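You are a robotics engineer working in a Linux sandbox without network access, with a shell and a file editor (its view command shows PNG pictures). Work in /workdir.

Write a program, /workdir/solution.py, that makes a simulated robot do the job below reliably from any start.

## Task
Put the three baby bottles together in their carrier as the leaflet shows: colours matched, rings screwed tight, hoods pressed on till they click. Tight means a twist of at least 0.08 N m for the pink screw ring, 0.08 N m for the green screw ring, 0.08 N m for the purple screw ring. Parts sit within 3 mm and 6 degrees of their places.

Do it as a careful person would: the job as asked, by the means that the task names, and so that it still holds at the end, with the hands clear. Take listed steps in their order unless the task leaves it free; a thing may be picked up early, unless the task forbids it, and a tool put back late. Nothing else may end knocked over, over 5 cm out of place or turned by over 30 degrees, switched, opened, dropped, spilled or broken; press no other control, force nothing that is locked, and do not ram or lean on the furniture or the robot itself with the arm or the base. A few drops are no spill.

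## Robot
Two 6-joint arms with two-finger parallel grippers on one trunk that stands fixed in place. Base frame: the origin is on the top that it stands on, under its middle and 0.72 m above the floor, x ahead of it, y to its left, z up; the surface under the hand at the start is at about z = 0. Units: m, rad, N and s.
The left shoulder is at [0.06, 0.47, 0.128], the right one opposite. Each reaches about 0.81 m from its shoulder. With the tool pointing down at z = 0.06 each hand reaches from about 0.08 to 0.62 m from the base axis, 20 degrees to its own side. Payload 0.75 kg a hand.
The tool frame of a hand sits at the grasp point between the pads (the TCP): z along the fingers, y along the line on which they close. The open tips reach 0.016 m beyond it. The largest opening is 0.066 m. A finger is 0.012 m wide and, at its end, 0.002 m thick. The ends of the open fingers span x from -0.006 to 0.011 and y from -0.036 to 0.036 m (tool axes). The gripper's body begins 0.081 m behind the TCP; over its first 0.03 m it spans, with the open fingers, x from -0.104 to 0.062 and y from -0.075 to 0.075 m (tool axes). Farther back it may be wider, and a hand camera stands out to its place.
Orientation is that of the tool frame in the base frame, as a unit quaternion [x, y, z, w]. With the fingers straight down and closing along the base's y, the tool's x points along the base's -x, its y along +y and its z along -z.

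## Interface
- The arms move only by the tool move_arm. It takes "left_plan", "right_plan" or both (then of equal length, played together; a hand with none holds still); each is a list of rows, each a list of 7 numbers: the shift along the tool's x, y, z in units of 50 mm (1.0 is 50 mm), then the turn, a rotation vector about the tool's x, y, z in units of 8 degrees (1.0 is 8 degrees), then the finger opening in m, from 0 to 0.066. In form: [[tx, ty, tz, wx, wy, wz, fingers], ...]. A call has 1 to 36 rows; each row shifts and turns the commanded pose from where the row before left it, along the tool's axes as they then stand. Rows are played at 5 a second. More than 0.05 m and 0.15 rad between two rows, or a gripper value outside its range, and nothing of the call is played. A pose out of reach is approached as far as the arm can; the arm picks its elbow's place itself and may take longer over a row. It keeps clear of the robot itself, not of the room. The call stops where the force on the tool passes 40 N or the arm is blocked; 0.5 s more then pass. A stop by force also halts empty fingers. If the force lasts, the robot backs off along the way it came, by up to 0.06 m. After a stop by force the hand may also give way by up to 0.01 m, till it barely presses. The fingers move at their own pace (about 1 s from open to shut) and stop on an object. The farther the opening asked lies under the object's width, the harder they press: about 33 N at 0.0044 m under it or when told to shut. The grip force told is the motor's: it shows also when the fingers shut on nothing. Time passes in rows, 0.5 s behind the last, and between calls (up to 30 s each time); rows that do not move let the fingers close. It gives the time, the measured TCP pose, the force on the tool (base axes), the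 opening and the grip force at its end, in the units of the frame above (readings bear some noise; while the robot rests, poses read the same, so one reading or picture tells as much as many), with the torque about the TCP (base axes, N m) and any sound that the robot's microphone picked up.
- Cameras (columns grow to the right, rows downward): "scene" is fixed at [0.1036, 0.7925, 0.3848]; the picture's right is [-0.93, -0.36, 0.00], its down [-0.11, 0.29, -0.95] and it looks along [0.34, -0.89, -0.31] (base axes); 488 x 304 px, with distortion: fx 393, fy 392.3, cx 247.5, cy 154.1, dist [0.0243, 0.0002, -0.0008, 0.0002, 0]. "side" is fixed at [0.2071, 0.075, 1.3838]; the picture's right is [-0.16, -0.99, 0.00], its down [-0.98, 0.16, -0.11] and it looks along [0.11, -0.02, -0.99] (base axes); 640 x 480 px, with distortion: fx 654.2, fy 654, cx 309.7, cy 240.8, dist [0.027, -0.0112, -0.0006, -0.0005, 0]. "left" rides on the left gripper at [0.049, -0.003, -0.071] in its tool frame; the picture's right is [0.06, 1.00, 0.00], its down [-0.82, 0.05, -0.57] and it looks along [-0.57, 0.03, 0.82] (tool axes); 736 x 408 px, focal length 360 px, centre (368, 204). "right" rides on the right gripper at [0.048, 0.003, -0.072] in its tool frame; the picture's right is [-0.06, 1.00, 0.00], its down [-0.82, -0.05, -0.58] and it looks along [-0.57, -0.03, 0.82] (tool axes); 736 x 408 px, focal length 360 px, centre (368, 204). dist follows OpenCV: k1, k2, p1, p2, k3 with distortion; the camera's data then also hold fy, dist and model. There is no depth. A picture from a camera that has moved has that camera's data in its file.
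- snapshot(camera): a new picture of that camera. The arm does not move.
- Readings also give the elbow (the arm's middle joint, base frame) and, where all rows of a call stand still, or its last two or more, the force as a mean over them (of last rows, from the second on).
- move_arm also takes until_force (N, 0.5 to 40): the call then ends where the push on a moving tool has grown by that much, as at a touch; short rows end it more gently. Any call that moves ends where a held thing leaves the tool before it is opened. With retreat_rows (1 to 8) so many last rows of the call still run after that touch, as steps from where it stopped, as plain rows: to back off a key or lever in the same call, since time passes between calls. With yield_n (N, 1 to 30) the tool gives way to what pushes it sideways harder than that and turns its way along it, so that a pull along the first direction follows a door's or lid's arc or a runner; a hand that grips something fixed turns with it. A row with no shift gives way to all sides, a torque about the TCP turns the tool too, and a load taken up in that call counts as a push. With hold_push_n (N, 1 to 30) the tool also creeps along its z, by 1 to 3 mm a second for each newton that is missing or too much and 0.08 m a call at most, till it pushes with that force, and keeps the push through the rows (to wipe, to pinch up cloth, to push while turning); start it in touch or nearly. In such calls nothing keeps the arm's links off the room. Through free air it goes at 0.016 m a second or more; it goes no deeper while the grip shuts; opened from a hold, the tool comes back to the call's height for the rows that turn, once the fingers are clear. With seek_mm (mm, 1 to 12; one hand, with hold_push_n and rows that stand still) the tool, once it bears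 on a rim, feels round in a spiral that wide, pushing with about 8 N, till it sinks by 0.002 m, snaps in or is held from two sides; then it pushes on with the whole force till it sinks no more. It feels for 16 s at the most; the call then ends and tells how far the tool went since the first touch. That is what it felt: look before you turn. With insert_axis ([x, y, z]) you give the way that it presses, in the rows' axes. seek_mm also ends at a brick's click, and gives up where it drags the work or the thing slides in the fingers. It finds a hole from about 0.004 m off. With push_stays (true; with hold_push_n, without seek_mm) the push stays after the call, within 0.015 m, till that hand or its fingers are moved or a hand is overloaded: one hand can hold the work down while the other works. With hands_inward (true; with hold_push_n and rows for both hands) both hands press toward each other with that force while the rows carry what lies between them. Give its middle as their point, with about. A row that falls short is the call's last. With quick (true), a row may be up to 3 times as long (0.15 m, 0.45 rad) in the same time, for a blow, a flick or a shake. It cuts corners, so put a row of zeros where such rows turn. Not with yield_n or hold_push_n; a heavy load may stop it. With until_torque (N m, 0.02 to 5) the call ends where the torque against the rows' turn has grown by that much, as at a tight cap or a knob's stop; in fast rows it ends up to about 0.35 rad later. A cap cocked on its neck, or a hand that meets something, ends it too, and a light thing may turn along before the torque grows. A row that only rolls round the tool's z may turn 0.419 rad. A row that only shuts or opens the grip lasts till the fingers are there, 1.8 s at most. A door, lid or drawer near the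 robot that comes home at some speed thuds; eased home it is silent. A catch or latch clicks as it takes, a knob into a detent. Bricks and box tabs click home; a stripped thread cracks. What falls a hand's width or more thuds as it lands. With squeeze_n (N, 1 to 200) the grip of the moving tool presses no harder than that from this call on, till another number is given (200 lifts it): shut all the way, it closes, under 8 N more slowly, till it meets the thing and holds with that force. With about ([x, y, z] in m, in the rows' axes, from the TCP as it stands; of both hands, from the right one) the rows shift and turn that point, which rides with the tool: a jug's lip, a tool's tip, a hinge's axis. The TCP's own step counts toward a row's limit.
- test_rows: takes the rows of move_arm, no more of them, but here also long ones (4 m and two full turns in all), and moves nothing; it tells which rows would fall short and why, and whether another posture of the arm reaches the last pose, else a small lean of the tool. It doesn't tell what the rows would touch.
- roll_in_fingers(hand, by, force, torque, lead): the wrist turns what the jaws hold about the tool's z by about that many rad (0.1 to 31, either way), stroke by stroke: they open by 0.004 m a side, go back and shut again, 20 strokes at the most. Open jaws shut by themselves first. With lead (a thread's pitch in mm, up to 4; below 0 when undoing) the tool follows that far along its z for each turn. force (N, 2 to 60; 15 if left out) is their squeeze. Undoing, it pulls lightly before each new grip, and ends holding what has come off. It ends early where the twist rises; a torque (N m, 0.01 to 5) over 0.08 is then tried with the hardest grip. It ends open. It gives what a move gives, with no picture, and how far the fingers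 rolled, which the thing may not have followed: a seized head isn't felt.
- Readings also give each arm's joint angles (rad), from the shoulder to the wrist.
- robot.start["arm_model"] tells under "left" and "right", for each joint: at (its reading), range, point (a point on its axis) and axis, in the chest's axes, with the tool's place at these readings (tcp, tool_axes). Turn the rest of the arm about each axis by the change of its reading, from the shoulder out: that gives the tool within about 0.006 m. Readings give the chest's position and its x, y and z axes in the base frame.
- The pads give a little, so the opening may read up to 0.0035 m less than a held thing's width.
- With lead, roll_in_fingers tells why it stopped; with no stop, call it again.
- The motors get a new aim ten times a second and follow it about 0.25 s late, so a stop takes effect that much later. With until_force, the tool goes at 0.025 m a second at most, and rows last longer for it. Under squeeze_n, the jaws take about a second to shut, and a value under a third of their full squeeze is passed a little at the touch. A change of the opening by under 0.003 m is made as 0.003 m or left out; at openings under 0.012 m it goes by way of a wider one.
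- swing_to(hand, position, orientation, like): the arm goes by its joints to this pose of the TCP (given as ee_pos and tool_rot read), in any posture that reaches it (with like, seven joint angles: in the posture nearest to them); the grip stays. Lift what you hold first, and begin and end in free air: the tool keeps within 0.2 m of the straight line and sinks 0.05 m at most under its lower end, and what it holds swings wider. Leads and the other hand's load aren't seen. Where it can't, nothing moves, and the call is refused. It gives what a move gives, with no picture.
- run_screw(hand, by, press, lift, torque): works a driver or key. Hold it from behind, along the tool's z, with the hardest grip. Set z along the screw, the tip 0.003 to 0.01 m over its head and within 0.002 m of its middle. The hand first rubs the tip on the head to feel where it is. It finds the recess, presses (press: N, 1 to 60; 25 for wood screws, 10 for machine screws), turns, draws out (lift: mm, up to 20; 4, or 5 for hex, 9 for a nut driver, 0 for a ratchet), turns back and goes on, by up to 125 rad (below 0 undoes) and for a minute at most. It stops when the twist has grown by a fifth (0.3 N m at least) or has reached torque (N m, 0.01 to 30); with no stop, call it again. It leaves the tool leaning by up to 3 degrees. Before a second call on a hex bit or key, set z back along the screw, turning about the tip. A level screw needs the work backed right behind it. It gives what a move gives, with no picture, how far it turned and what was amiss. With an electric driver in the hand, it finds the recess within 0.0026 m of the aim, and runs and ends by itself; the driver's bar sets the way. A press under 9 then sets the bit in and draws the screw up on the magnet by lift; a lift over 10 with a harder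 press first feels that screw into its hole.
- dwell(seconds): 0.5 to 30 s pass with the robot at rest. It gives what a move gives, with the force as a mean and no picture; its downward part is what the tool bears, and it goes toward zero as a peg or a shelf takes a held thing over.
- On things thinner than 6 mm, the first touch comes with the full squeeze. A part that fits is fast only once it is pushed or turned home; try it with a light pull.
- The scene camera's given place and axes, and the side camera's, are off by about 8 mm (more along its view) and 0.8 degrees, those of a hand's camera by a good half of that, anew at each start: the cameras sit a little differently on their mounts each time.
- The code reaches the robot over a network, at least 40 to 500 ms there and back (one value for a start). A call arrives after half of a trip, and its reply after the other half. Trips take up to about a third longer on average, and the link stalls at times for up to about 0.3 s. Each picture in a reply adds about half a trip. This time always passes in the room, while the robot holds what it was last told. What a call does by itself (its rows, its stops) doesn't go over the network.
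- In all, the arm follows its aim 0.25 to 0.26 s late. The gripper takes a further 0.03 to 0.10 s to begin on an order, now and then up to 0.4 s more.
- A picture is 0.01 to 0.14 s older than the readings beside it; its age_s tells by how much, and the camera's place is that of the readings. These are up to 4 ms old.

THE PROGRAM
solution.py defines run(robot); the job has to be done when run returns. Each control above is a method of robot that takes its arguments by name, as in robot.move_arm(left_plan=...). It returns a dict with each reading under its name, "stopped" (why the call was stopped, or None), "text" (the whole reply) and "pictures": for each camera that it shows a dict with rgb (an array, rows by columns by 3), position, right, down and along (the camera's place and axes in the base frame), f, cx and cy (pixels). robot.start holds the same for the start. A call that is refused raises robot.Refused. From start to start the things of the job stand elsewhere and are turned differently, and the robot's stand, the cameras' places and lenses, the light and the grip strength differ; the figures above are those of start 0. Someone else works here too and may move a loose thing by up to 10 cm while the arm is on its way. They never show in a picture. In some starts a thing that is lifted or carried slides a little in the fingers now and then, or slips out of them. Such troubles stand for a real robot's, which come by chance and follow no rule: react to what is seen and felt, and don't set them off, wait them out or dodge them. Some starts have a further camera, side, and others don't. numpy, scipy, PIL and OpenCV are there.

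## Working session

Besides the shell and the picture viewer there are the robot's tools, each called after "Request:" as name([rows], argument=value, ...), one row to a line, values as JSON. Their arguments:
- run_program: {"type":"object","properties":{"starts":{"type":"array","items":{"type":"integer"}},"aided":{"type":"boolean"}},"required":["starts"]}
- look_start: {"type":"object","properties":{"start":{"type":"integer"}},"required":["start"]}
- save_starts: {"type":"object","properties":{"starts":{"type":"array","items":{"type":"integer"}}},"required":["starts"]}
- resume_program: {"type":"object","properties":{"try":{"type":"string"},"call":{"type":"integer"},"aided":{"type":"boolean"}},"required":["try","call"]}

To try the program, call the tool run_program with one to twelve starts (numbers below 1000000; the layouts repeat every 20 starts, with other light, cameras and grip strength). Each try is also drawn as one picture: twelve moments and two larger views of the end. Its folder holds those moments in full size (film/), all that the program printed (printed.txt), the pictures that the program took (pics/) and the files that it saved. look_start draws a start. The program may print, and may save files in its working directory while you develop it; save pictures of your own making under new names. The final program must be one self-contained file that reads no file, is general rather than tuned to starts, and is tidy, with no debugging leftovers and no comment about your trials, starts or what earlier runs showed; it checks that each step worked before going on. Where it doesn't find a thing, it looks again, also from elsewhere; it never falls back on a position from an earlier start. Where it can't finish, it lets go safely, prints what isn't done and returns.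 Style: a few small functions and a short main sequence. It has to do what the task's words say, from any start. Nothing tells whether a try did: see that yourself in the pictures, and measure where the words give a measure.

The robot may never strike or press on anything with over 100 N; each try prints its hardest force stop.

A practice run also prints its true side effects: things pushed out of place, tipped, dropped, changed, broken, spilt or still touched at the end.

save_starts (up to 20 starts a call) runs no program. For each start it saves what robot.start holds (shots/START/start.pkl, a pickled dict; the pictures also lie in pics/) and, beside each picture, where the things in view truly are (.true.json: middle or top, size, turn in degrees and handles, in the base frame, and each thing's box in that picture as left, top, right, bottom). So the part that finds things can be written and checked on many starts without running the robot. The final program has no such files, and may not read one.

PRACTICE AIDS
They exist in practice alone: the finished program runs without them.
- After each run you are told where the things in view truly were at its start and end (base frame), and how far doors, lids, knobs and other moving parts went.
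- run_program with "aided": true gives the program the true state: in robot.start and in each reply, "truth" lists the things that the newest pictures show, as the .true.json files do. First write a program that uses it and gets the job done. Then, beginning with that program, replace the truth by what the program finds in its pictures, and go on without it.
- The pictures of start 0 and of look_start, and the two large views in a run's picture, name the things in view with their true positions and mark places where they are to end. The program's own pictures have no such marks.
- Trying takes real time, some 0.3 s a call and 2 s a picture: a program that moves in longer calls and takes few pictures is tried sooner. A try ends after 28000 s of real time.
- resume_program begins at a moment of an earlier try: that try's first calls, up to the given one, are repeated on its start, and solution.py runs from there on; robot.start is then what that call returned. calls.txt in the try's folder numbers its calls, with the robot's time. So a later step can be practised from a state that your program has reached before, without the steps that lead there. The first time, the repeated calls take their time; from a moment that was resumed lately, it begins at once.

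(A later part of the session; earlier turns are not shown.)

Request:
run_program(starts=[2,3,4,5,6,7,8,9,10,11])

```text
start 2: the program ran to its end; ended at 1394 s after 784 calls; force stops 0; side effects: none; picture: runs/024_start2/film.png
truly, at the start (base frame, m): pink baby bottle middle [0.514, 0.191, 0.06], turned 137.0 degrees; air valve middle [0.224, 0.249, 0.021], turned 8.0 degrees; rubber teat middle [0.271, 0.07, 0.029], turned -78.0 degrees; green baby bottle middle [0.389, 0.293, 0.06], turned -27.0 degrees; air valve middle [0.241, -0.016, 0.021], turned 97.0 degrees; rubber teat middle [0.137, -0.024, 0.021], turned -9.0 degrees; purple baby bottle middle [0.371, 0.206, 0.06], turned -136.0 degrees; air valve middle [0.124, 0.142, 0.013], turned -54.0 degrees; rubber teat middle [0.253, -0.087, 0.029], turned -3.0 degrees; pink screw ring middle [0.341, -0.315, 0.02], turned 178.0 degrees; pink bottle hood middle [0.523, -0.339, 0.031], turned 48.0 degrees; green screw ring middle [0.39, -0.213, 0.02], turned 148.0 degrees; green bottle hood middle [0.424, -0.308, 0.031], turned -84.0 degrees; purple screw ring middle [0.222, -0.191, 0.02], turned 58.0 degrees; purple bottle hood middle [0.234, -0.29, 0.031], turned -28.0 degrees; bottle carrier middle [0.385, -0.01, 0.026], turned -90.0 degrees
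truly, at the end (base frame, m): pink baby bottle middle [0.386, 0.078, 0.068], turned 121.0 degrees; air valve middle [0.384, -0.009, 0.122], turned 9.0 degrees; rubber teat middle [0.385, 0.077, 0.144], turned 57.0 degrees; green baby bottle middle [0.384, -0.01, 0.068], turned -27.0 degrees; air valve middle [0.385, -0.099, 0.122], turned 72.0 degrees; rubber teat middle [0.137, -0.024, 0.021], turned -9.0 degrees; purple baby bottle middle [0.385, -0.099, 0.068], turned -89.0 degrees; air valve middle [0.385, 0.078, 0.122], turned -24.0 degrees; rubber teat middle [0.253, -0.087, 0.029], turned -3.0 degrees; pink screw ring middle [0.341, -0.315, 0.02], turned 178.0 degrees; pink bottle hood middle [0.523, -0.339, 0.031], turned 48.0 degrees; green screw ring middle [0.39, -0.213, 0.02], turned 148.0 degrees; green bottle hood middle [0.424, -0.308, 0.031], turned -84.0 degrees; purple screw ring middle [0.222, -0.191, 0.02], turned 58.0 degrees; purple bottle hood middle [0.234, -0.29, 0.031], turned -28.0 degrees; purple towel middle [0.309, 0.54, 0.013], its own corners [[0.376, 0.369, 0.007], [0.442, 0.632, 0.003], [0.211, 0.708, 0.005], [0.175, 0.452, 0.003]], 53% lying open

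start 3: the program ran to its end; ended at 2897 s after 1795 calls; force stops 0; side effects: none; picture: runs/024_start3/film.png
truly, at the start (base frame, m): pink baby bottle middle [0.485, 0.295, 0.06], turned -91.0 degrees; air valve middle [0.214, 0.209, 0.021], turned -87.0 degrees; rubber teat middle [0.213, -0.078, 0.029], turned -164.0 degrees; green baby bottle middle [0.517, 0.209, 0.06], turned -69.0 degrees; air valve middle [0.197, 0.097, 0.018], turned 63.0 degrees; rubber teat middle [0.282, 0.013, 0.029], turned -103.0 degrees; purple baby bottle middle [0.329, 0.281, 0.06], turned -110.0 degrees; air valve middle [0.248, 0.279, 0.021], turned -21.0 degrees; rubber teat middle [0.182, -0.16, 0.021], turned 116.0 degrees; pink screw ring middle [0.485, -0.261, 0.02], turned -16.0 degrees; pink bottle hood middle [0.507, -0.336, 0.031], turned 103.0 degrees; green screw ring middle [0.4, -0.215, 0.02], turned -92.0 degrees; green bottle hood middle [0.368, -0.309, 0.031], turned -118.0 degrees; purple screw ring middle [0.278, -0.185, 0.02], turned -83.0 degrees; purple bottle hood middle [0.207, -0.336, 0.031], turned 149.0 degrees; bottle carrier middle [0.385, -0.01, 0.026], turned -90.0 degrees
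truly, at the end (base frame, m): pink baby bottle middle [0.384, 0.077, 0.068], turned 121.0 degrees; air valve middle [0.384, 0.077, 0.122], turned 154.0 degrees; rubber teat middle [0.385, -0.011, 0.144], turned -179.0 degrees; green baby bottle middle [0.384, -0.011, 0.068], turned -148.0 degrees; air valve middle [0.384, -0.099, 0.122], turned 180.0 degrees; rubber teat middle [0.383, 0.076, 0.144], turned 177.0 degrees; purple baby bottle middle [0.384, -0.1, 0.068], turned 91.0 degrees; air valve middle [0.385, -0.011, 0.122], turned -65.0 degrees; rubber teat middle [0.384, -0.1, 0.144], turned -47.0 degrees; pink screw ring middle [0.384, 0.077, 0.121], turned 53.0 degrees; pink bottle hood middle [0.507, -0.336, 0.031], turned 103.0 degrees; green screw ring middle [0.384, -0.011, 0.121], turned -19.0 degrees; green bottle hood middle [0.368, -0.309, 0.031], turned -118.0 degrees; purple screw ring middle [0.384, -0.1, 0.121], turned -75.0 degrees; purple bottle hood middle [0.384, -0.1, 0.149], turned 145.0 degrees; purple towel middle [0.309, 0.54, 0.013], its own corners [[0.376, 0.369, 0.007], [0.442, 0.633, 0.003], [0.211, 0.708, 0.005], [0.175, 0.452, 0.003]], 53% lying open

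start 4: the program ran to its end; ended at 1789 s after 919 calls; force stops 0; side effects: none; picture: runs/024_start4/film.png
truly, at the start (base frame, m): pink baby bottle middle [0.52, 0.295, 0.06], turned -95.0 degrees; air valve middle [0.219, 0.109, 0.021], turned 128.0 degrees; rubber teat middle [0.283, -0.042, 0.029], turned -32.0 degrees; green baby bottle middle [0.437, 0.315, 0.06], turned -155.0 degrees; air valve middle [0.29, 0.061, 0.021], turned 143.0 degrees; rubber teat middle [0.195, -0.079, 0.026], turned -61.0 degrees; purple baby bottle middle [0.452, 0.204, 0.06], turned 169.0 degrees; air valve middle [0.197, 0.186, 0.018], turned 137.0 degrees; rubber teat middle [0.192, 0.001, 0.025], turned -117.0 degrees; pink screw ring middle [0.537, -0.276, 0.02], turned -164.0 degrees; pink bottle hood middle [0.549, -0.345, 0.031], turned 180.0 degrees; green screw ring middle [0.464, -0.237, 0.02], turned -89.0 degrees; green bottle hood middle [0.422, -0.302, 0.031], turned -170.0 degrees; purple screw ring middle [0.272, -0.207, 0.02], turned 36.0 degrees; purple bottle hood middle [0.268, -0.289, 0.031], turned -23.0 degrees; bottle carrier middle [0.385, -0.01, 0.026], turned -90.0 degrees
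truly, at the end (base frame, m): pink baby bottle middle [0.384, 0.078, 0.068], turned 98.0 degrees; air valve middle [0.384, -0.011, 0.122], turned 49.0 degrees; rubber teat middle [0.384, 0.079, 0.144], turned 39.0 degrees; green baby bottle middle [0.384, -0.011, 0.068], turned 113.0 degrees; air valve middle [0.383, -0.099, 0.122], turned -153.0 degrees; rubber teat middle [0.384, -0.011, 0.144], turned 163.0 degrees; purple baby bottle middle [0.384, -0.099, 0.068], turned 7.0 degrees; air valve middle [0.384, 0.079, 0.122], turned 108.0 degrees; rubber teat middle [0.383, -0.099, 0.144], turned 156.0 degrees; pink screw ring middle [0.384, 0.078, 0.121], turned -151.0 degrees; pink bottle hood middle [0.385, 0.078, 0.149], turned 149.0 degrees; green screw ring middle [0.384, -0.011, 0.121], turned 44.0 degrees; green bottle hood middle [0.384, -0.011, 0.149], turned -146.0 degrees; purple screw ring middle [0.384, -0.099, 0.121], turned 85.0 degrees; purple bottle hood middle [0.384, -0.099, 0.149], turned -27.0 degrees; purple towel middle [0.309, 0.54, 0.013], its own corners [[0.376, 0.369, 0.007], [0.442, 0.633, 0.003], [0.211, 0.708, 0.005], [0.175, 0.452, 0.003]], 53% lying open

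start 5: the program ran to its end; ended at 2705 s after 1571 calls; force stops 0; side effects: none; picture: runs/024_start5/film.png
truly, at the start (base frame, m): pink baby bottle middle [0.482, 0.323, 0.06], turned 168.0 degrees; air valve middle [0.225, 0.169, 0.021], turned 125.0 degrees; rubber teat middle [0.166, 0.079, 0.021], turned -152.0 degrees; green baby bottle middle [0.508, 0.192, 0.06], turned 71.0 degrees; air valve middle [0.281, 0.078, 0.021], turned -6.0 degrees; rubber teat middle [0.252, -0.04, 0.029], turned -169.0 degrees; purple baby bottle middle [0.393, 0.271, 0.06], turned 71.0 degrees; air valve middle [0.212, -0.11, 0.021], turned -168.0 degrees; rubber teat middle [0.293, -0.122, 0.029], turned 59.0 degrees; pink screw ring middle [0.5, -0.215, 0.02], turned -94.0 degrees; pink bottle hood middle [0.5, -0.305, 0.031], turned -87.0 degrees; green screw ring middle [0.426, -0.255, 0.02], turned 16.0 degrees; green bottle hood middle [0.419, -0.331, 0.031], turned -97.0 degrees; purple screw ring middle [0.214, -0.335, 0.02], turned -97.0 degrees; purple bottle hood middle [0.214, -0.253, 0.031], turned -17.0 degrees; bottle carrier middle [0.385, -0.01, 0.026], turned -90.0 degrees
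truly, at the end (base frame, m): pink baby bottle middle [0.383, 0.078, 0.068], turned -10.0 degrees; air valve middle [0.384, 0.078, 0.122], turned -20.0 degrees; rubber teat middle [0.383, 0.078, 0.144], turned 94.0 degrees; green baby bottle middle [0.384, -0.01, 0.068], turned -101.0 degrees; air valve middle [0.383, -0.098, 0.122], turned 76.0 degrees; rubber teat middle [0.383, -0.098, 0.144], turned 20.0 degrees; purple baby bottle middle [0.383, -0.098, 0.068], turned -114.0 degrees; air valve middle [0.384, -0.009, 0.122], turned 67.0 degrees; rubber teat middle [0.384, -0.009, 0.144], turned 26.0 degrees; pink screw ring middle [0.383, 0.078, 0.121], turned -16.0 degrees; pink bottle hood middle [0.383, 0.078, 0.149], turned 24.0 degrees; green screw ring middle [0.384, -0.01, 0.121], turned -2.0 degrees; green bottle hood middle [0.384, -0.01, 0.149], turned -64.0 degrees; purple screw ring middle [0.383, -0.098, 0.121], turned -66.0 degrees; purple bottle hood middle [0.383, -0.098, 0.149], turned -31.0 degrees; purple towel middle [0.309, 0.54, 0.013], its own corners [[0.376, 0.369, 0.007], [0.442, 0.632, 0.003], [0.211, 0.708, 0.005], [0.175, 0.452, 0.003]], 53% lying open

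start 6: the program ran to its end; ended at 2399 s after 1482 calls; force stops 0; side effects: none; picture: runs/024_start6/film.png
truly, at the start (base frame, m): pink baby bottle middle [0.43, 0.301, 0.06], turned 25.0 degrees; air valve middle [0.213, 0.284, 0.021], turned 95.0 degrees; rubber teat middle [0.283, 0.125, 0.029], turned 69.0 degrees; green baby bottle middle [0.5, 0.2, 0.06], turned -96.0 degrees; air valve middle [0.193, 0.178, 0.017], turned -60.0 degrees; rubber teat middle [0.125, -0.031, 0.021], turned 101.0 degrees; purple baby bottle middle [0.323, 0.325, 0.06], turned 70.0 degrees; air valve middle [0.198, 0.011, 0.018], turned 141.0 degrees; rubber teat middle [0.286, 0.002, 0.029], turned 92.0 degrees; pink screw ring middle [0.515, -0.22, 0.02], turned -50.0 degrees; pink bottle hood middle [0.43, -0.338, 0.031], turned -37.0 degrees; green screw ring middle [0.434, -0.234, 0.02], turned 102.0 degrees; green bottle hood middle [0.322, -0.342, 0.031], turned 155.0 degrees; purple screw ring middle [0.303, -0.252, 0.02], turned -89.0 degrees; purple bottle hood middle [0.225, -0.337, 0.031], turned -173.0 degrees; bottle carrier middle [0.385, -0.01, 0.026], turned -90.0 degrees
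truly, at the end (base frame, m): pink baby bottle middle [0.384, 0.078, 0.068], turned -116.0 degrees; air valve middle [0.384, 0.078, 0.122], turned -34.0 degrees; rubber teat middle [0.384, 0.078, 0.144], turned 108.0 degrees; green baby bottle middle [0.384, -0.01, 0.068], turned 166.0 degrees; air valve middle [0.384, -0.01, 0.122], turned -67.0 degrees; rubber teat middle [0.385, -0.01, 0.144], turned -40.0 degrees; purple baby bottle middle [0.383, -0.098, 0.068], turned -100.0 degrees; air valve middle [0.383, -0.097, 0.122], turned 28.0 degrees; rubber teat middle [0.383, -0.098, 0.144], turned 165.0 degrees; pink screw ring middle [0.384, 0.078, 0.121], turned 3.0 degrees; pink bottle hood middle [0.384, 0.078, 0.149], turned 40.0 degrees; green screw ring middle [0.384, -0.01, 0.121], turned -129.0 degrees; green bottle hood middle [0.384, -0.01, 0.149], turned -174.0 degrees; purple screw ring middle [0.383, -0.098, 0.121], turned -49.0 degrees; purple bottle hood middle [0.383, -0.098, 0.149], turned -172.0 degrees; purple towel middle [0.309, 0.54, 0.013], its own corners [[0.376, 0.369, 0.007], [0.442, 0.632, 0.003], [0.211, 0.708, 0.005], [0.175, 0.452, 0.003]], 53% lying open

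start 7: the program ran to its end; ended at 1844 s after 984 calls; force stops 0; side effects: none; picture: runs/024_start7/film.png
truly, at the start (base frame, m): pink baby bottle middle [0.326, 0.229, 0.06], turned 8.0 degrees; air valve middle [0.243, 0.275, 0.021], turned 87.0 degrees; rubber teat middle [0.225, 0.143, 0.029], turned 100.0 degrees; green baby bottle middle [0.5, 0.2, 0.06], turned -96.0 degrees; air valve middle [0.192, -0.101, 0.017], turned 79.0 degrees; rubber teat middle [0.234, 0.065, 0.029], turned -166.0 degrees; purple baby bottle middle [0.504, 0.3, 0.06], turned -9.0 degrees; air valve middle [0.195, 0.208, 0.017], turned 18.0 degrees; rubber teat middle [0.223, 0.006, 0.029], turned 178.0 degrees; pink screw ring middle [0.468, -0.214, 0.02], turned 135.0 degrees; pink bottle hood middle [0.446, -0.326, 0.031], turned -24.0 degrees; green screw ring middle [0.389, -0.231, 0.02], turned 86.0 degrees; green bottle hood middle [0.332, -0.316, 0.031], turned -72.0 degrees; purple screw ring middle [0.3, -0.215, 0.02], turned -89.0 degrees; purple bottle hood middle [0.227, -0.211, 0.031], turned -98.0 degrees; bottle carrier middle [0.385, -0.01, 0.026], turned -90.0 degrees
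truly, at the end (base frame, m): pink baby bottle middle [0.384, 0.078, 0.068], turned -116.0 degrees; air valve middle [0.385, -0.011, 0.122], turned 14.0 degrees; rubber teat middle [0.385, -0.01, 0.144], turned 42.0 degrees; green baby bottle middle [0.384, -0.01, 0.068], turned -177.0 degrees; air valve middle [0.384, -0.099, 0.122], turned -79.0 degrees; rubber teat middle [0.384, -0.099, 0.144], turned 36.0 degrees; purple baby bottle middle [0.384, -0.099, 0.068], turned -137.0 degrees; air valve middle [0.384, 0.078, 0.122], turned -111.0 degrees; rubber teat middle [0.384, 0.078, 0.144], turned 82.0 degrees; pink screw ring middle [0.384, 0.078, 0.121], turned -77.0 degrees; pink bottle hood middle [0.384, 0.078, 0.149], turned 82.0 degrees; green screw ring middle [0.384, -0.01, 0.121], turned -129.0 degrees; green bottle hood middle [0.384, -0.01, 0.149], turned -41.0 degrees; purple screw ring middle [0.384, -0.099, 0.121], turned 23.0 degrees; purple bottle hood middle [0.384, -0.099, 0.149], turned -113.0 degrees; purple towel middle [0.309, 0.54, 0.013], its own corners [[0.376, 0.369, 0.007], [0.442, 0.632, 0.003], [0.211, 0.708, 0.005], [0.175, 0.452, 0.003]], 53% lying open

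start 8: the program ran to its end; ended at 1266 s after 787 calls; force stops 0; side effects: none; picture: runs/024_start8/film.png
truly, at the start (base frame, m): pink baby bottle middle [0.523, 0.325, 0.06], turned 49.0 degrees; air valve middle [0.133, 0.079, 0.013], turned -86.0 degrees; rubber teat middle [0.141, 0.0, 0.021], turned 125.0 degrees; green baby bottle middle [0.367, 0.219, 0.06], turned 0.0 degrees; air valve middle [0.256, 0.269, 0.021], turned 10.0 degrees; rubber teat middle [0.251, -0.084, 0.029], turned 97.0 degrees; purple baby bottle middle [0.404, 0.302, 0.06], turned 82.0 degrees; air valve middle [0.194, 0.245, 0.017], turned -88.0 degrees; rubber teat middle [0.211, 0.042, 0.029], turned 9.0 degrees; pink screw ring middle [0.488, -0.214, 0.02], turned -174.0 degrees; pink bottle hood middle [0.522, -0.316, 0.031], turned -154.0 degrees; green screw ring middle [0.4, -0.215, 0.02], turned -92.0 degrees; green bottle hood middle [0.346, -0.284, 0.031], turned -76.0 degrees; purple screw ring middle [0.228, -0.271, 0.02], turned -9.0 degrees; purple bottle hood middle [0.163, -0.18, 0.023], turned 118.0 degrees; bottle carrier middle [0.385, -0.01, 0.026], turned -90.0 degrees
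truly, at the end (base frame, m): pink baby bottle middle [0.385, 0.078, 0.068], turned 4.0 degrees; air valve middle [0.385, -0.099, 0.122], turned -147.0 degrees; rubber teat middle [0.141, 0.0, 0.021], turned 125.0 degrees; green baby bottle middle [0.384, -0.01, 0.068], turned 15.0 degrees; air valve middle [0.385, 0.078, 0.122], turned -6.0 degrees; rubber teat middle [0.251, -0.084, 0.029], turned 97.0 degrees; purple baby bottle middle [0.385, -0.098, 0.068], turned 51.0 degrees; air valve middle [0.385, -0.01, 0.122], turned -42.0 degrees; rubber teat middle [0.385, -0.099, 0.144], turned -22.0 degrees; pink screw ring middle [0.488, -0.214, 0.02], turned -174.0 degrees; pink bottle hood middle [0.522, -0.316, 0.031], turned -154.0 degrees; green screw ring middle [0.4, -0.215, 0.02], turned -92.0 degrees; green bottle hood middle [0.346, -0.284, 0.031], turned -76.0 degrees; purple screw ring middle [0.228, -0.271, 0.02], turned -9.0 degrees; purple bottle hood middle [0.163, -0.18, 0.023], turned 118.0 degrees; purple towel middle [0.309, 0.54, 0.013], its own corners [[0.376, 0.369, 0.007], [0.442, 0.633, 0.003], [0.211, 0.708, 0.005], [0.175, 0.452, 0.003]], 53% lying open

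start 9: the program ran to its end; ended at 1645 s after 859 calls; force stops 0; side effects: none; picture: runs/024_start9/film.png
truly, at the start (base frame, m): pink baby bottle middle [0.544, 0.181, 0.06], turned -117.0 degrees; air valve middle [0.197, -0.065, 0.018], turned 73.0 degrees; rubber teat middle [0.117, 0.035, 0.021], turned -74.0 degrees; green baby bottle middle [0.463, 0.124, 0.06], turned -89.0 degrees; air valve middle [0.276, -0.085, 0.021], turned -45.0 degrees; rubber teat middle [0.181, 0.052, 0.021], turned 71.0 degrees; purple baby bottle middle [0.401, 0.216, 0.06], turned -48.0 degrees; air valve middle [0.117, -0.232, 0.013], turned -159.0 degrees; rubber teat middle [0.21, -0.175, 0.029], turned -149.0 degrees; pink screw ring middle [0.515, -0.32, 0.02], turned 96.0 degrees; pink bottle hood middle [0.327, -0.426, 0.031], turned 103.0 degrees; green screw ring middle [0.465, -0.397, 0.02], turned -177.0 degrees; green bottle hood middle [0.405, -0.329, 0.031], turned -10.0 degrees; purple screw ring middle [0.257, -0.272, 0.02], turned -113.0 degrees; purple bottle hood middle [0.248, -0.44, 0.031], turned 10.0 degrees; bottle carrier middle [0.385, -0.11, 0.026], turned -90.0 degrees
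truly, at the end (base frame, m): pink baby bottle middle [0.385, -0.021, 0.068], turned -177.0 degrees; air valve middle [0.386, -0.11, 0.122], turned 129.0 degrees; rubber teat middle [0.117, 0.035, 0.021], turned -74.0 degrees; green baby bottle middle [0.386, -0.11, 0.068], turned -106.0 degrees; air valve middle [0.384, -0.199, 0.122], turned -150.0 degrees; rubber teat middle [0.387, -0.109, 0.144], turned 71.0 degrees; purple baby bottle middle [0.385, -0.198, 0.068], turned -77.0 degrees; air valve middle [0.385, -0.021, 0.122], turned -175.0 degrees; rubber teat middle [0.385, -0.021, 0.144], turned -150.0 degrees; pink screw ring middle [0.515, -0.32, 0.02], turned 96.0 degrees; pink bottle hood middle [0.327, -0.426, 0.031], turned 103.0 degrees; green screw ring middle [0.465, -0.397, 0.02], turned -177.0 degrees; green bottle hood middle [0.405, -0.329, 0.031], turned -10.0 degrees; purple screw ring middle [0.257, -0.272, 0.02], turned -113.0 degrees; purple bottle hood middle [0.248, -0.44, 0.031], turned 10.0 degrees; purple towel middle [0.309, 0.44, 0.013], its own corners [[0.376, 0.269, 0.007], [0.442, 0.533, 0.003], [0.211, 0.608, 0.005], [0.175, 0.352, 0.003]], 53% lying open

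start 10: the program ran to its end; ended at 1511 s after 940 calls; force stops 0; side effects: none; picture: runs/024_start10/film.png
truly, at the start (base frame, m): pink baby bottle middle [0.509, 0.287, 0.06], turned 146.0 degrees; air valve middle [0.285, 0.28, 0.021], turned -96.0 degrees; rubber teat middle [0.274, 0.104, 0.029], turned -65.0 degrees; green baby bottle middle [0.363, 0.309, 0.06], turned 52.0 degrees; air valve middle [0.194, 0.066, 0.017], turned -104.0 degrees; rubber teat middle [0.177, -0.048, 0.021], turned 0.0 degrees; purple baby bottle middle [0.379, 0.212, 0.06], turned -16.0 degrees; air valve middle [0.214, 0.221, 0.021], turned -106.0 degrees; rubber teat middle [0.267, 0.036, 0.029], turned 20.0 degrees; pink screw ring middle [0.533, -0.219, 0.02], turned -1.0 degrees; pink bottle hood middle [0.525, -0.341, 0.031], turned -70.0 degrees; green screw ring middle [0.438, -0.286, 0.02], turned -163.0 degrees; green bottle hood middle [0.355, -0.335, 0.031], turned -149.0 degrees; purple screw ring middle [0.288, -0.178, 0.02], turned -115.0 degrees; purple bottle hood middle [0.234, -0.292, 0.031], turned 42.0 degrees; bottle carrier middle [0.385, -0.01, 0.026], turned -90.0 degrees
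truly, at the end (base frame, m): pink baby bottle middle [0.384, 0.078, 0.068], turned 0.0 degrees; air valve middle [0.384, 0.078, 0.122], turned 129.0 degrees; rubber teat middle [0.385, -0.01, 0.144], turned -158.0 degrees; green baby bottle middle [0.384, -0.011, 0.068], turned -42.0 degrees; air valve middle [0.385, -0.099, 0.122], turned 132.0 degrees; rubber teat middle [0.385, -0.099, 0.144], turned -154.0 degrees; purple baby bottle middle [0.385, -0.099, 0.068], turned -125.0 degrees; air valve middle [0.385, -0.011, 0.122], turned -169.0 degrees; rubber teat middle [0.384, 0.078, 0.144], turned 36.0 degrees; pink screw ring middle [0.384, 0.078, 0.121], turned -26.0 degrees; pink bottle hood middle [0.384, 0.078, 0.149], turned -48.0 degrees; green screw ring middle [0.384, -0.011, 0.121], turned 0.0 degrees; green bottle hood middle [0.384, -0.011, 0.149], turned -118.0 degrees; purple screw ring middle [0.385, -0.099, 0.121], turned -155.0 degrees; purple bottle hood middle [0.385, -0.099, 0.149], turned 45.0 degrees; purple towel middle [0.309, 0.54, 0.013], its own corners [[0.376, 0.369, 0.007], [0.442, 0.632, 0.003], [0.211, 0.708, 0.005], [0.175, 0.452, 0.003]], 53% lying open

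start 11: the program ran to its end; ended at 2250 s after 1216 calls; force stops 0; side effects: none; picture: runs/024_start11/film.png
truly, at the start (base frame, m): pink baby bottle middle [0.554, 0.38, 0.06], turned 54.0 degrees; air valve middle [0.252, 0.353, 0.021], turned -68.0 degrees; rubber teat middle [0.208, -0.069, 0.029], turned 1.0 degrees; green baby bottle middle [0.349, 0.383, 0.06], turned 86.0 degrees; air valve middle [0.106, 0.244, 0.013], turned 153.0 degrees; rubber teat middle [0.215, 0.129, 0.029], turned 87.0 degrees; purple baby bottle middle [0.446, 0.305, 0.06], turned -154.0 degrees; air valve middle [0.279, 0.168, 0.021], turned -1.0 degrees; rubber teat middle [0.254, 0.067, 0.029], turned 40.0 degrees; pink screw ring middle [0.5, -0.115, 0.02], turned -94.0 degrees; pink bottle hood middle [0.481, -0.204, 0.031], turned -169.0 degrees; green screw ring middle [0.377, -0.124, 0.02], turned 83.0 degrees; green bottle hood middle [0.4, -0.247, 0.031], turned -31.0 degrees; purple screw ring middle [0.291, -0.208, 0.02], turned 93.0 degrees; purple bottle hood middle [0.208, -0.172, 0.031], turned 104.0 degrees; bottle carrier middle [0.385, 0.09, 0.026], turned -90.0 degrees
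truly, at the end (base frame, m): pink baby bottle middle [0.384, 0.179, 0.068], turned -116.0 degrees; air valve middle [0.384, 0.179, 0.122], turned 153.0 degrees; rubber teat middle [0.385, 0.179, 0.144], turned -100.0 degrees; green baby bottle middle [0.385, 0.091, 0.068], turned -77.0 degrees; air valve middle [0.385, 0.003, 0.122], turned 103.0 degrees; rubber teat middle [0.386, 0.09, 0.144], turned -25.0 degrees; purple baby bottle middle [0.385, 0.003, 0.068], turned 109.0 degrees; air valve middle [0.385, 0.091, 0.122], turned -6.0 degrees; rubber teat middle [0.385, 0.002, 0.144], turned -31.0 degrees; pink screw ring middle [0.384, 0.179, 0.121], turned -14.0 degrees; pink bottle hood middle [0.384, 0.179, 0.149], turned -94.0 degrees; green screw ring middle [0.385, 0.091, 0.121], turned -124.0 degrees; green bottle hood middle [0.385, 0.091, 0.149], turned 31.0 degrees; purple screw ring middle [0.385, 0.003, 0.121], turned -108.0 degrees; purple bottle hood middle [0.385, 0.003, 0.149], turned 105.0 degrees; purple towel middle [0.309, 0.64, 0.013], its own corners [[0.376, 0.469, 0.007], [0.442, 0.733, 0.003], [0.211, 0.808, 0.005], [0.175, 0.552, 0.003]], 53% lying open
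```

```bash
cd /workdir; for s in 2 3 4 5 6 7 8 9 10 11; do echo "== $s"; grep -h 'Trying\|Giving\|Traceback\|Error\|Not done\|All three' runs/024_start$s/log.txt | cut -c1-130 | sed 's/Trying again, as //' | awk '{k=$1; $1=""; if($0==p){n++} else {if(p!="")print f,p,(n>1?"x"n:""); p=$0;f=k;n=1}} END{print f,p,(n>1?"x"n:"")}'; done
```

```text
== 2
[289]  the right hand has no free way to [ 0.15 -0.02 0.07]. x16
[784]  Not done: teat of the green bottle, teat of the purple bottle, ring of the pink bottle, ring of the green bottle, ring of th 
== 3
[1009]  the purple hood did not click. x16
[1795]  Not done: hood of the pink bottle, hood of the green bottle, hood of the purple bottle 
== 4
[919]  All three bottles are together. 
== 5
[190]  the blue valve is not where it was. 
[723]  the purple ring does not go in. 
[1571]  All three bottles are together. 
== 6
[229]  the right hand cannot get there. x3
[322]  the right hand has no free way to [0.18 0.01 0.06]. 
[649]  the blue valve does not go in. 
[1482]  All three bottles are together. 
== 7
[984]  All three bottles are together. 
== 8
[320]  the left hand has no free way to [ 0.14 -0. 0.07]. x16
[787]  Not done: teat of the pink bottle, teat of the green bottle, ring of the pink bottle, ring of the green bottle, ring of the 
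== 9
[402]  the right hand has no free way to [0.13 0.04 0.07]. x16
[859]  Not done: teat of the purple bottle, ring of the pink bottle, ring of the green bottle, ring of the purple bottle, hood of t 
== 10
[940]  All three bottles are together. 
== 11
[1216]  All three bottles are together. 
```

```bash
cd /workdir; grep -h TEXT runs/024_start*/log.txt | sed 's/^\[[0-9]*\] *//' | sed 's/[0-9.]\+/N/g' | cut -c1-160 | sort | uniq -c | sort -rn | head -12
```

```text
     19 TEXT move_arm heard: snap
```

```bash
cd /workdir; awk '/CARRY purple hood/{f=1} f' runs/024_start3/log.txt | cut -c1-150 | head -34; echo; awk '/^\[18[0-9]\]|^\[19[0-9]\]|^\[2[0-2][0-9]\]/' runs/024_start5/log.txt | cut -c1-150 | head -30
```

```text
[964] CARRY purple hood to purple right 0 0.0 direct
[967]   locate purple hood 0.81 [ 212.5 -334.5    7.6] moved [1.  2.5 0.9] 3.1
[969]   locate purple hood 0.65 [ 212.9 -332.9    7. ] moved [ 0.4  1.6 -0.6] 0.9
[974]   at grip [0.2 0.4 0.4] 0.5
[976]   gripped 48.1 12.3
[978]   hold purple hood 0.81 48.1 [ 1.2 -0.1 -0.3] 4.0
[980]   stack purple ring 0.81 [-0.3  0.  -0. ]
[982]   hold purple hood 0.79 47.8 [0.1 0.  4. ] 1.1
[985]   lowered [-0.1 -0.3  7.8] 0.3
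[990]   locate purple hood 0.84 [387.6 -93.8 127.3] moved [ 0.4  0.8 -0.4] 0.9
[990]   SEAT purple hood purple [0.9 1.3] 0.9
[990] PRESS right 0
[998]     press 8 [-0.1  0.5  0.4] [0.7, 0.8, 8.7]
[999]     press 12 [-0.9 -0.4  0.3] [-1.5, -1.5, 10.7]
[1000]     press 16 [-0.9 -0.5  0. ] [3.9, 5.4, 19.4]
[1001]     press 20 [-1.  -0.6  0. ] [-4.6, -6.4, 15.3]
[1002]    TEXT move_arm heard: snap
[1002]     press 24 [-0.5 -0.7 -1. ] [-3.6, -3.4, 19.2]
[1009]   locate purple hood 0.81 [387.9 -92.9 126.7] moved [ 0.3  0.9 -0.6] 4.4
[1009]   SEAT purple hood purple [1.9 0.7] 4.4
[1009] Trying again, as the purple hood did not click.
[1037] on stack pink hood 0.41 [385.4  80.6 127.2]
[1037] on stack green hood 0.47 [386.2  -7.3 109.8]
[1037] on stack purple hood 0.89 [388.4 -94.6 126.2]
[1037] found green hood 0.91 [ 373.2 -306.7   30. ] 3.2
[1037] found pink hood 0.9 [ 513.2 -332.4   29.6] 1.8
[1037] found purple hood 0.89 [387.7 -94.2 149.4] 2.1
[1037] missing []
[1037]   SEAT purple hood purple [1.2 0.2] 2.1
[1037] PRESS right 0
[1045]     press 8 [-0.3 -0.3  0.4] [0.3, 0.6, 8.9]
[1046]     press 12 [-0.6 -0.4  0.5] [-2.7, -2.5, 10.7]
[1047]     press 16 [-0.7 -0.4  0.3] [4.5, 6.6, 19.1]
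[1048]     press 20 [-1.  -0.9  0.3] [-5.8, -5.0, 16.0]

[180]     push 8.0 [0.4 0.3 1. ] [-1.3, -2.4, 7.8]
[182]   hold purple bottle 0.83 49.3 [ 0.  0. -0.] 0.0
[187]   locate purple bottle 0.93 [382.2 -91.7  17. ] moved [0.3 0.2 1. ] 0.2
[187]   SEAT purple bottle purple [0.3 1. ] 0.2
[187]   SEAT blue valve pink [ 184.2 -100. ] 0.2
[187] CARRY blue valve to pink left 0 0.1 direct
[190]   locate blue valve 0.0 [219.2 173.3   8.7] moved [-0.  0. -0.] 0.0
[190] Trying again, as the blue valve is not where it was.
[218] on stack blue valve 0.0 [380.5  84.  106.1]
[218] on stack blue valve 0.0 [381.1  -3.6 106.3]
[218] on stack blue valve 0.0 [382.4 -91.7 106.4]
[218] found amber teat 0.96 [161.2  84.4  22.2] 0.1
[218] found amber teat 0.95 [ 290.3 -117.1   29.5] 0.5
[218] found amber teat 0.92 [248.4 -35.2  29.2] 0.3
[218] found pink hood 0.92 [ 499.4 -298.5   31.4] 2.5
[218] found pink ring 0.9 [ 498.5 -208.    18.6] 0.1
[218] found blue valve 0.89 [276.5  83.4  20.3] 0.9
[218] found green ring 0.88 [ 424.5 -248.8   20.2] 0.1
[218] found blue valve 0.86 [275.9 244.   21.4] 1.8
[218] found green hood 0.85 [ 418.7 -325.4   31.7] 5.3
[218] found purple hood 0.85 [ 212.7 -248.8   31.3] 1.6
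[218] found blue valve 0.82 [ 209.1 -105.6   21.5] 0.4
[218] found purple ring 0.76 [ 213.4 -330.7   19.6] 2.2
[218] missing []
[218]   SEAT blue valve pink [ 190.7 -100.1] 1.8
[218] CARRY blue valve to pink left 0 0.1 direct
[221]   locate blue valve 0.89 [276.4 244.4   9. ] moved [0.4 0.8 0.2] 0.1
[223]   locate blue valve 0.9 [276.3 244.5   9.1] moved [-0.1  0.1  0.1] 0.1
[226]   at grip [-0.1  0.1 -0.2] 0.3
[228]   gripped 12.8 19.2
```

```bash
cd /workdir; for s in 3 4 5 6 7 10 11; do echo "== $s"; awk '/CARRY|SCREW|PRESS/{c=substr($1,2)+0; if(p)printf "%s:%d ",p,c-pc; p=($2=="CARRY")?substr($3,1,2) substr($4,1,1) substr($7,1,1) $8:$2 substr($3,1,1) $4; pc=c}' runs/024_start$s/log.txt | cut -c1-600; echo; done
```

```text
== 3
pibl0:37 grbl6:27 publ6:29 pubr0:33 blvl0:30 blvr0:35 blvl12:39 amtr0:30 amtl12:39 amtl-8:34 purr0:32 SCREWr0.0:44 grrr-16:57 SCREWr6.0:161 pirr0:32 pirl0:199 SCREWl0.0:48 puhr0:26 PRESSr0:47 PRESSr0:49 PRESSr0:50 PRESSr0:51 PRESSr0:50 PRESSr0:52 PRESSr0:56 PRESSr0:56 PRESSr0:56 PRESSr0:56 PRESSr0:49 PRESSr0:52 PRESSr0:53 PRESSr0:56 PRESSr0:49 

== 4
pibl0:32 grbl6:38 publ12:29 pubr0:33 blvl0:31 blvr12:33 blvr-16:47 amtl-8:39 amtr12:32 amtr0:32 purr0:32 SCREWr0.0:49 grrr12:49 SCREWr6.0:109 pirr-8:32 pirl0:33 SCREWl0.0:45 puhr0:24 PRESSr0:17 grhr12:32 PRESSr12:17 pihr-8:25 pihl0:31 

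== 5
pibl0:33 grbl6:35 publ0:30 pubr0:31 blvl0:31 blvl0:36 blvr6:34 blvr-8:38 amtl0:39 amtr0:34 amtr-16:31 purr0:334 purr0:139 SCREWr0.0:54 grrr12:255 SCREWr9.0:72 pirr0:32 pirl0:31 SCREWl0.0:46 puhr0:28 PRESSr0:18 grhr12:30 PRESSr12:18 pihr0:32 pihl0:34 

== 6
pibl0:41 grbl12:29 publ12:29 pubr0:31 blvl0:38 blvr0:31 blvr0:31 blvr0:31 blvr-8:31 blvr0:344 blvr0:33 blvl12:32 amtl0:34 amtr-8:32 amtr-8:66 purr0:48 SCREWr0.0:46 grrr12:47 SCREWr6.0:132 pirr0:28 pirl0:37 SCREWl0.0:51 puhr0:35 PRESSr0:17 grhr12:37 PRESSr12:24 pihr0:30 pihl0:38 

== 7
pibl0:36 grbl6:33 publ0:30 pubr0:41 blvr0:32 blvl0:36 blvl12:29 amtr0:31 amtl0:40 amtl12:37 purr0:31 SCREWr0.0:44 grrr12:37 SCREWr6.0:105 pirr0:36 pirl0:98 SCREWl0.0:51 puhr0:32 PRESSr0:23 grhr12:22 PRESSl12:18 pihr0:31 pihl0:30 

== 10
pibl0:42 grbl12:31 publ0:29 pubr0:31 blvl0:32 blvr0:39 blvl12:31 amtr0:36 amtl-8:36 amtl18:32 purr0:36 SCREWr0.0:44 grrr12:28 SCREWr6.0:114 pirr0:35 pirl0:41 SCREWl0.0:44 puhr0:29 PRESSr0:23 grhr12:37 PRESSr12:25 pihr0:31 pihl0:33 

== 11
grbl0:29 pibl6:41 publ6:31 blvl0:39 blvl12:48 blvl-8:31 amtl0:32 amtl0:36 amtr12:35 purr12:96 SCREWl9.0:95 grrr0:27 grrl0:239 SCREWl0.0:48 pirr0:22 pirl0:40 SCREWl0.0:55 puhr18:30 PRESSl12:26 pihr0:27 pihl0:34 PRESSl0:19 grhr0:22 grhl0:37 
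```

```bash
cd /workdir; cat > w/pk.sh <<'E'
#!/bin/bash
# pk.sh RUN c0 c1 : compact log
awk -v a=$2 -v b=$3 '{c=substr($1,2)+0} c>=a&&c<=b' /workdir/runs/$1/log.txt | grep -v '^ ' | sed 's/  */ /g; s/\[ /[/g; s/ \]/]/g' | awk '$2=="peck"{printf "%s%s",(p?"":$1" peck "),$3" "$4" "$5; p=1; next} {if(p)print ""; p=0; print}' | cut -c1-${4:-330}
E
chmod +x w/pk.sh; w/pk.sh 024_start5 385 640 | head -48
```

```text
[386] lowered [-0.1 -0.1 15.] 0.1
[387] peck [0.3 -0. 10.3][1.1 0.8 8.4][1. 0.7 8.3][0.7 0.2 6.4]
[392] push 2.0 [0.2 0.2 0.4] [-4.4, -4.7, 1.4]
[394] hold amber teat 0.88 27.3 [-0. -0. -0.4] 0.1
[399] locate amber teat 0.93 [382.3 -91.2 124.1] moved [0.3 0.8 1.1] 0.2
[399] SEAT amber teat purple [0.9 1.1] 0.2
[399] SEAT amber teat green [145.2 -114.] 0.5
[399] CARRY amber teat to green right -16 1.6 direct
[401] locate amber teat 0.8 [290.1 -116.9 9.2] moved [-0.2 0.4 0.2] 0.2
[403] locate amber teat 0.87 [290. -116.9 9.2] moved [-0.2 0. 0.1] 0.3
[406] at grip [0.3 0.2 0.1] 0.5
[409] gripped 23.5 4.6
[411] hold amber teat 0.87 23.5 [1. -0.1 0.6] 0.3
[414] stack blue valve 0.92 [0.1 0. 0.]
[416] hold amber teat 0.87 23.5 [-0.2 -0. 0.3] 0.1
[419] lowered [-0.5 0.3 13.2] 0.2
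[420] peck [0.1 0.1 9.8][-0.2 -0.5 4.8]
[423] push 2.0 [-0.6 -0.7 -0.] [2.8, 3.7, 5.5]
[425] hold amber teat 0.89 27.3 [0.1 0. -0.2] 0.1
[430] locate amber teat 0.96 [380.4 -4.3 123.] moved [-0.8 -0.4 -0.] 0.4
[430] SEAT amber teat green [0.9 -0.] 0.4
[430] SEAT purple ring purple [292. -101.5] 2.2
[430] CARRY purple ring to purple right 0 0.1 direct
[432] locate purple ring 0.89 [213.2 -330.9 10.2] moved [-0.1 -0.6 2.] 0.5
[434] locate purple ring 0.92 [213.4 -330.9 10.1] moved [0.2 0. -0.1] 0.4
[437] at grip [-0.7 -0.3 0.2] 0.3
[439] gripped 48.1 32.8
[441] hold purple ring 0.84 49.0 [0.1 0. -0.] 0.6
[443] stack amber teat 0.88 [-0.3 0.1 -0.]
[445] hold purple ring 0.86 48.1 [0. 0.1 0.] 0.2
[450] lowered [-0.2 0.1 19.9] 0.4
[451] peck [0.6 0.3 18.3][0.6 0.4 17.3][0.7 0.6 17.2][0.9 1. 17.][0.8 0.9 16.8][-0.4 -0. 15.9][-0. 0.6 13.4][0.4 0.9 12.2][-0.1 0.5 10.9][0.5 0.9 10.8][0.9 1. 11.][1. 0.7 10.9][1.2 1.3 14.6][1.1 1.3 14.4][1. 1.2 14.3]
[482] stack amber teat 0.86 [-1.1 -0.2 -0.]
[484] hold purple ring 0.85 48.1 [0.1 0. -0.1] 0.1
[488] lowered [0.2 -0.1 20.4] 0.2
[489] peck [0.9 0.8 20.4][0.9 0.9 20.1][0.6 0.5 17.9][0.6 0.4 17.7][0.8 0.6 17.5][0.6 0.5 17.4][0.3 0.6 18.5][0.1 0.6 16.3][0.6 1. 15.5][0.2 0.8 14.][0.5 1. 13.][0.6 0.9 11.2][0.6 0.9 11.3][0.9 1.1 11.2][1.1 1.3 11.2][0.7 0.8 14.6][0.5 0.8 13.7][1. 1.4 13.4]
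[528] stack amber teat 0.87 [-0.2 -0.6 0.]
[530] hold purple ring 0.87 48.1 [-0. 0. -0.] 0.0
[533] lowered [0.2 0.2 20.1] 0.5
[534] peck [0.2 0.1 20.][0. -0. 19.3][-0.1 0.1 17.][-0.2 -0. 16.9][-0.2 -0.1 15.8][0.3 0.2 13.2][0.6 0.7 12.2][0.6 0.3 11.][0.7 0.6 11.1][0.8 0.6 11.1][0.9 0.7 11.1][0.3 0.7 15.9][0.4 0.6 15.2][0.4 0.8 14.1][0.3 0.7 13.9][0.2 0.7 13.8][0.6 1.1 13.7][0.2 0.3 17.8][0.7 1.1 17.1][0.5 0.6 15.8][0.7 1.1 15.6][0.8 1.1 15.4][1. 1.8 15.
[580] stack amber teat 0.89 [0.6 1. 0.]
[582] hold purple ring 0.89 48.1 [0.1 0. -0.] 0.4
[586] lowered [0.2 0.5 20.2] 0.1
[587] peck [0.2 0.4 18.5][-0.3 0.1 16.2][-0.1 0.3 15.1][0.4 0.6 14.4][-0.2 0.3 12.7][-0.1 0.6 11.6][-0.1 0.6 11.5][0.4 1. 11.][0.9 1.3 10.8][-0.1 0.1 11.1][0.5 0.9 11.][0.7 1.1 10.9][0.9 1.3 10.9][0.5 0.2 12.9][0.7 0.6 12.1][1. 1.1 10.6][0.9 1.1 10.6][1.1 1.4 10.5][1.4 1.5 10.5]
[618] stack amber teat 0.89 [0.6 -0.7 -0.]
[620] hold purple ring 0.87 47.8 [-0.1 -0. 0.1] 0.3
[627] lowered [0.1 -0.3 19.9] 0.4
[628] peck [1.2 0.7 18.5][1.2 0.9 17.7][0.6 0.3 15.7][0.6 0.3 15.6][1. 1.2 15.][0.8 1. 14.][0.8 1. 13.9][1. 1.2 13.9][1.2 1.3 13.9]
```

```bash
cd /workdir; w/pk.sh 024_start6 300 470 | grep -v found | head -32;  w/pk.sh 024_start6 680 720 | grep -v found | head -16
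```

```text
[319] on stack amber teat 0.0 [383.3 78.2 120.1]
[319] on stack blue valve 0.0 [383.2 -10.1 105.9]
[319] on stack blue valve 0.0 [383.9 -98.4 106.]
[319] missing []
[319] SEAT blue valve purple [210.1 -100.9] 33.6
[319] CARRY blue valve to purple right -8 0.6 direct
[322] locate blue valve 0.87 [203.2 10.9 8.6] moved [-0.5 0. 0.7] 34.7
[322] Trying again, as the right hand has no free way to [0.18 0.01 0.06].
[350] on stack amber teat 0.0 [383.3 78.6 120.]
[350] on stack blue valve 0.0 [383.3 -10.2 105.6]
[350] on stack blue valve 0.0 [384.1 -98.7 105.6]
[350] missing []
[350] SEAT blue valve purple [215.9 -103.1] 5.3
[350] CARRY blue valve to purple right 0 0.1 direct
[353] locate blue valve 0.56 [195.6 12.3 6.] moved [-0.7 2.5 0.3] 9.2
[355] locate blue valve 0.63 [197.1 16.6 7.1] moved [1.5 4.3 1.1] 25.6
[362] at grip [0.8 -0. -0.3] 0.9
[364] gripped 27.2 17.7
[366] hold blue valve 0.41 27.2 [0.9 1.8 0.3] 0.3
[368] stack purple bottle 0.79 [0. 0.2 -0.]
[370] hold blue valve 0.43 27.2 [0.1 0. 0.] 0.2
[376] lowered [-0.4 -0.3 14.3] 0.2
[377] peck [-0.2 0.3 10.7][-0.2 0.4 8.][0.4 0.3 7.8][0.7 0.5 7.9][0.9 0.6 7.9][0.7 0.8 8.2][0.7 0.6 8.2][1.1 1.1 8.][1.4 1.2 8.][0.5 0.4 8.4][0.9 1. 8.1][1.1 1.1 8.][1.1 1.1 7.9]
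[402] stack purple bottle 0.85 [0. -0.2 0.]
[404] hold blue valve 0.44 27.2 [-0. -0. 0.1] 0.2
[408] lowered [0.3 -0.4 14.1] 0.2
[409] peck [0. 0. 11.1][-0.1 0. 9.4][0.5 0.4 7.9][0.7 0.6 7.7][0.9 1. 7.6][0.8 0.9 7.6][-0.3 0.3 8.3][0.1 0.6 8.3][0.6 1. 8.][0.7 1.1 8.][0.5 0.5 9.3][1.1 1.4 7.8][1.3 1.7 7.8][1.2 1.6 7.8][1.2 1.6 7.8]
[437] stack purple bottle 0.81 [-0.1 0.4 -0.]
[439] hold blue valve 0.45 27.2 [-0.1 0. -0.] 0.2
[448] lowered [0.4 0.3 15.] 0.1
[449] peck [0.6 0.7 13.1][0.2 0.4 9.5][0.5 0.1 8.1][0.9 0.5 8.1][1. 0.6 8.][1.1 0.7 8.][0.7 0.5 11.1][1.1 1. 10.8][1. 0.8 9.8][0.7 0.2 8.2][1.1 0.5 8.1][1.3 0.7 8.1][1.3 0.8 7.9]
[694] on stack amber teat 0.0 [383.4 78.4 119.7]
[694] on stack blue valve 0.0 [383.3 -9.8 105.7]
[694] on stack blue valve 0.0 [383.7 -98.3 106.]
[694] missing []
[694] SEAT blue valve purple [135.6 -101.] 0.1
[694] CARRY blue valve to purple right 0 0.1 direct
[697] locate blue valve 0.87 [253.3 -57.8 8.5] moved [-0.4 0. 0.7] 0.1
[699] locate blue valve 0.88 [253.2 -58. 8.7] moved [-0.1 -0.3 0.2] 0.1
[701] at grip [0.3 0.2 -0.6] 0.2
[704] gripped 12.8 19.3
[706] hold blue valve 0.88 12.8 [-1. -0. -0.9] 0.5
[708] stack purple bottle 0.79 [-0.1 -0.7 -0.]
[710] hold blue valve 0.87 12.8 [0.1 -0. -0.1] 0.3
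[712] lowered [-0.3 0.3 14.4] 0.2
[713] peck [0.6 0.5 12.7][-0.2 -0. 11.4][0.2 0.5 11.2][-0. -0.2 8.5][-0.1 0.1 7.8][-0.3 -0.2 6.8]
[720] push 8.0 [-1.6 -0.8 0.] [-3.3, -4.5, 7.3]
```

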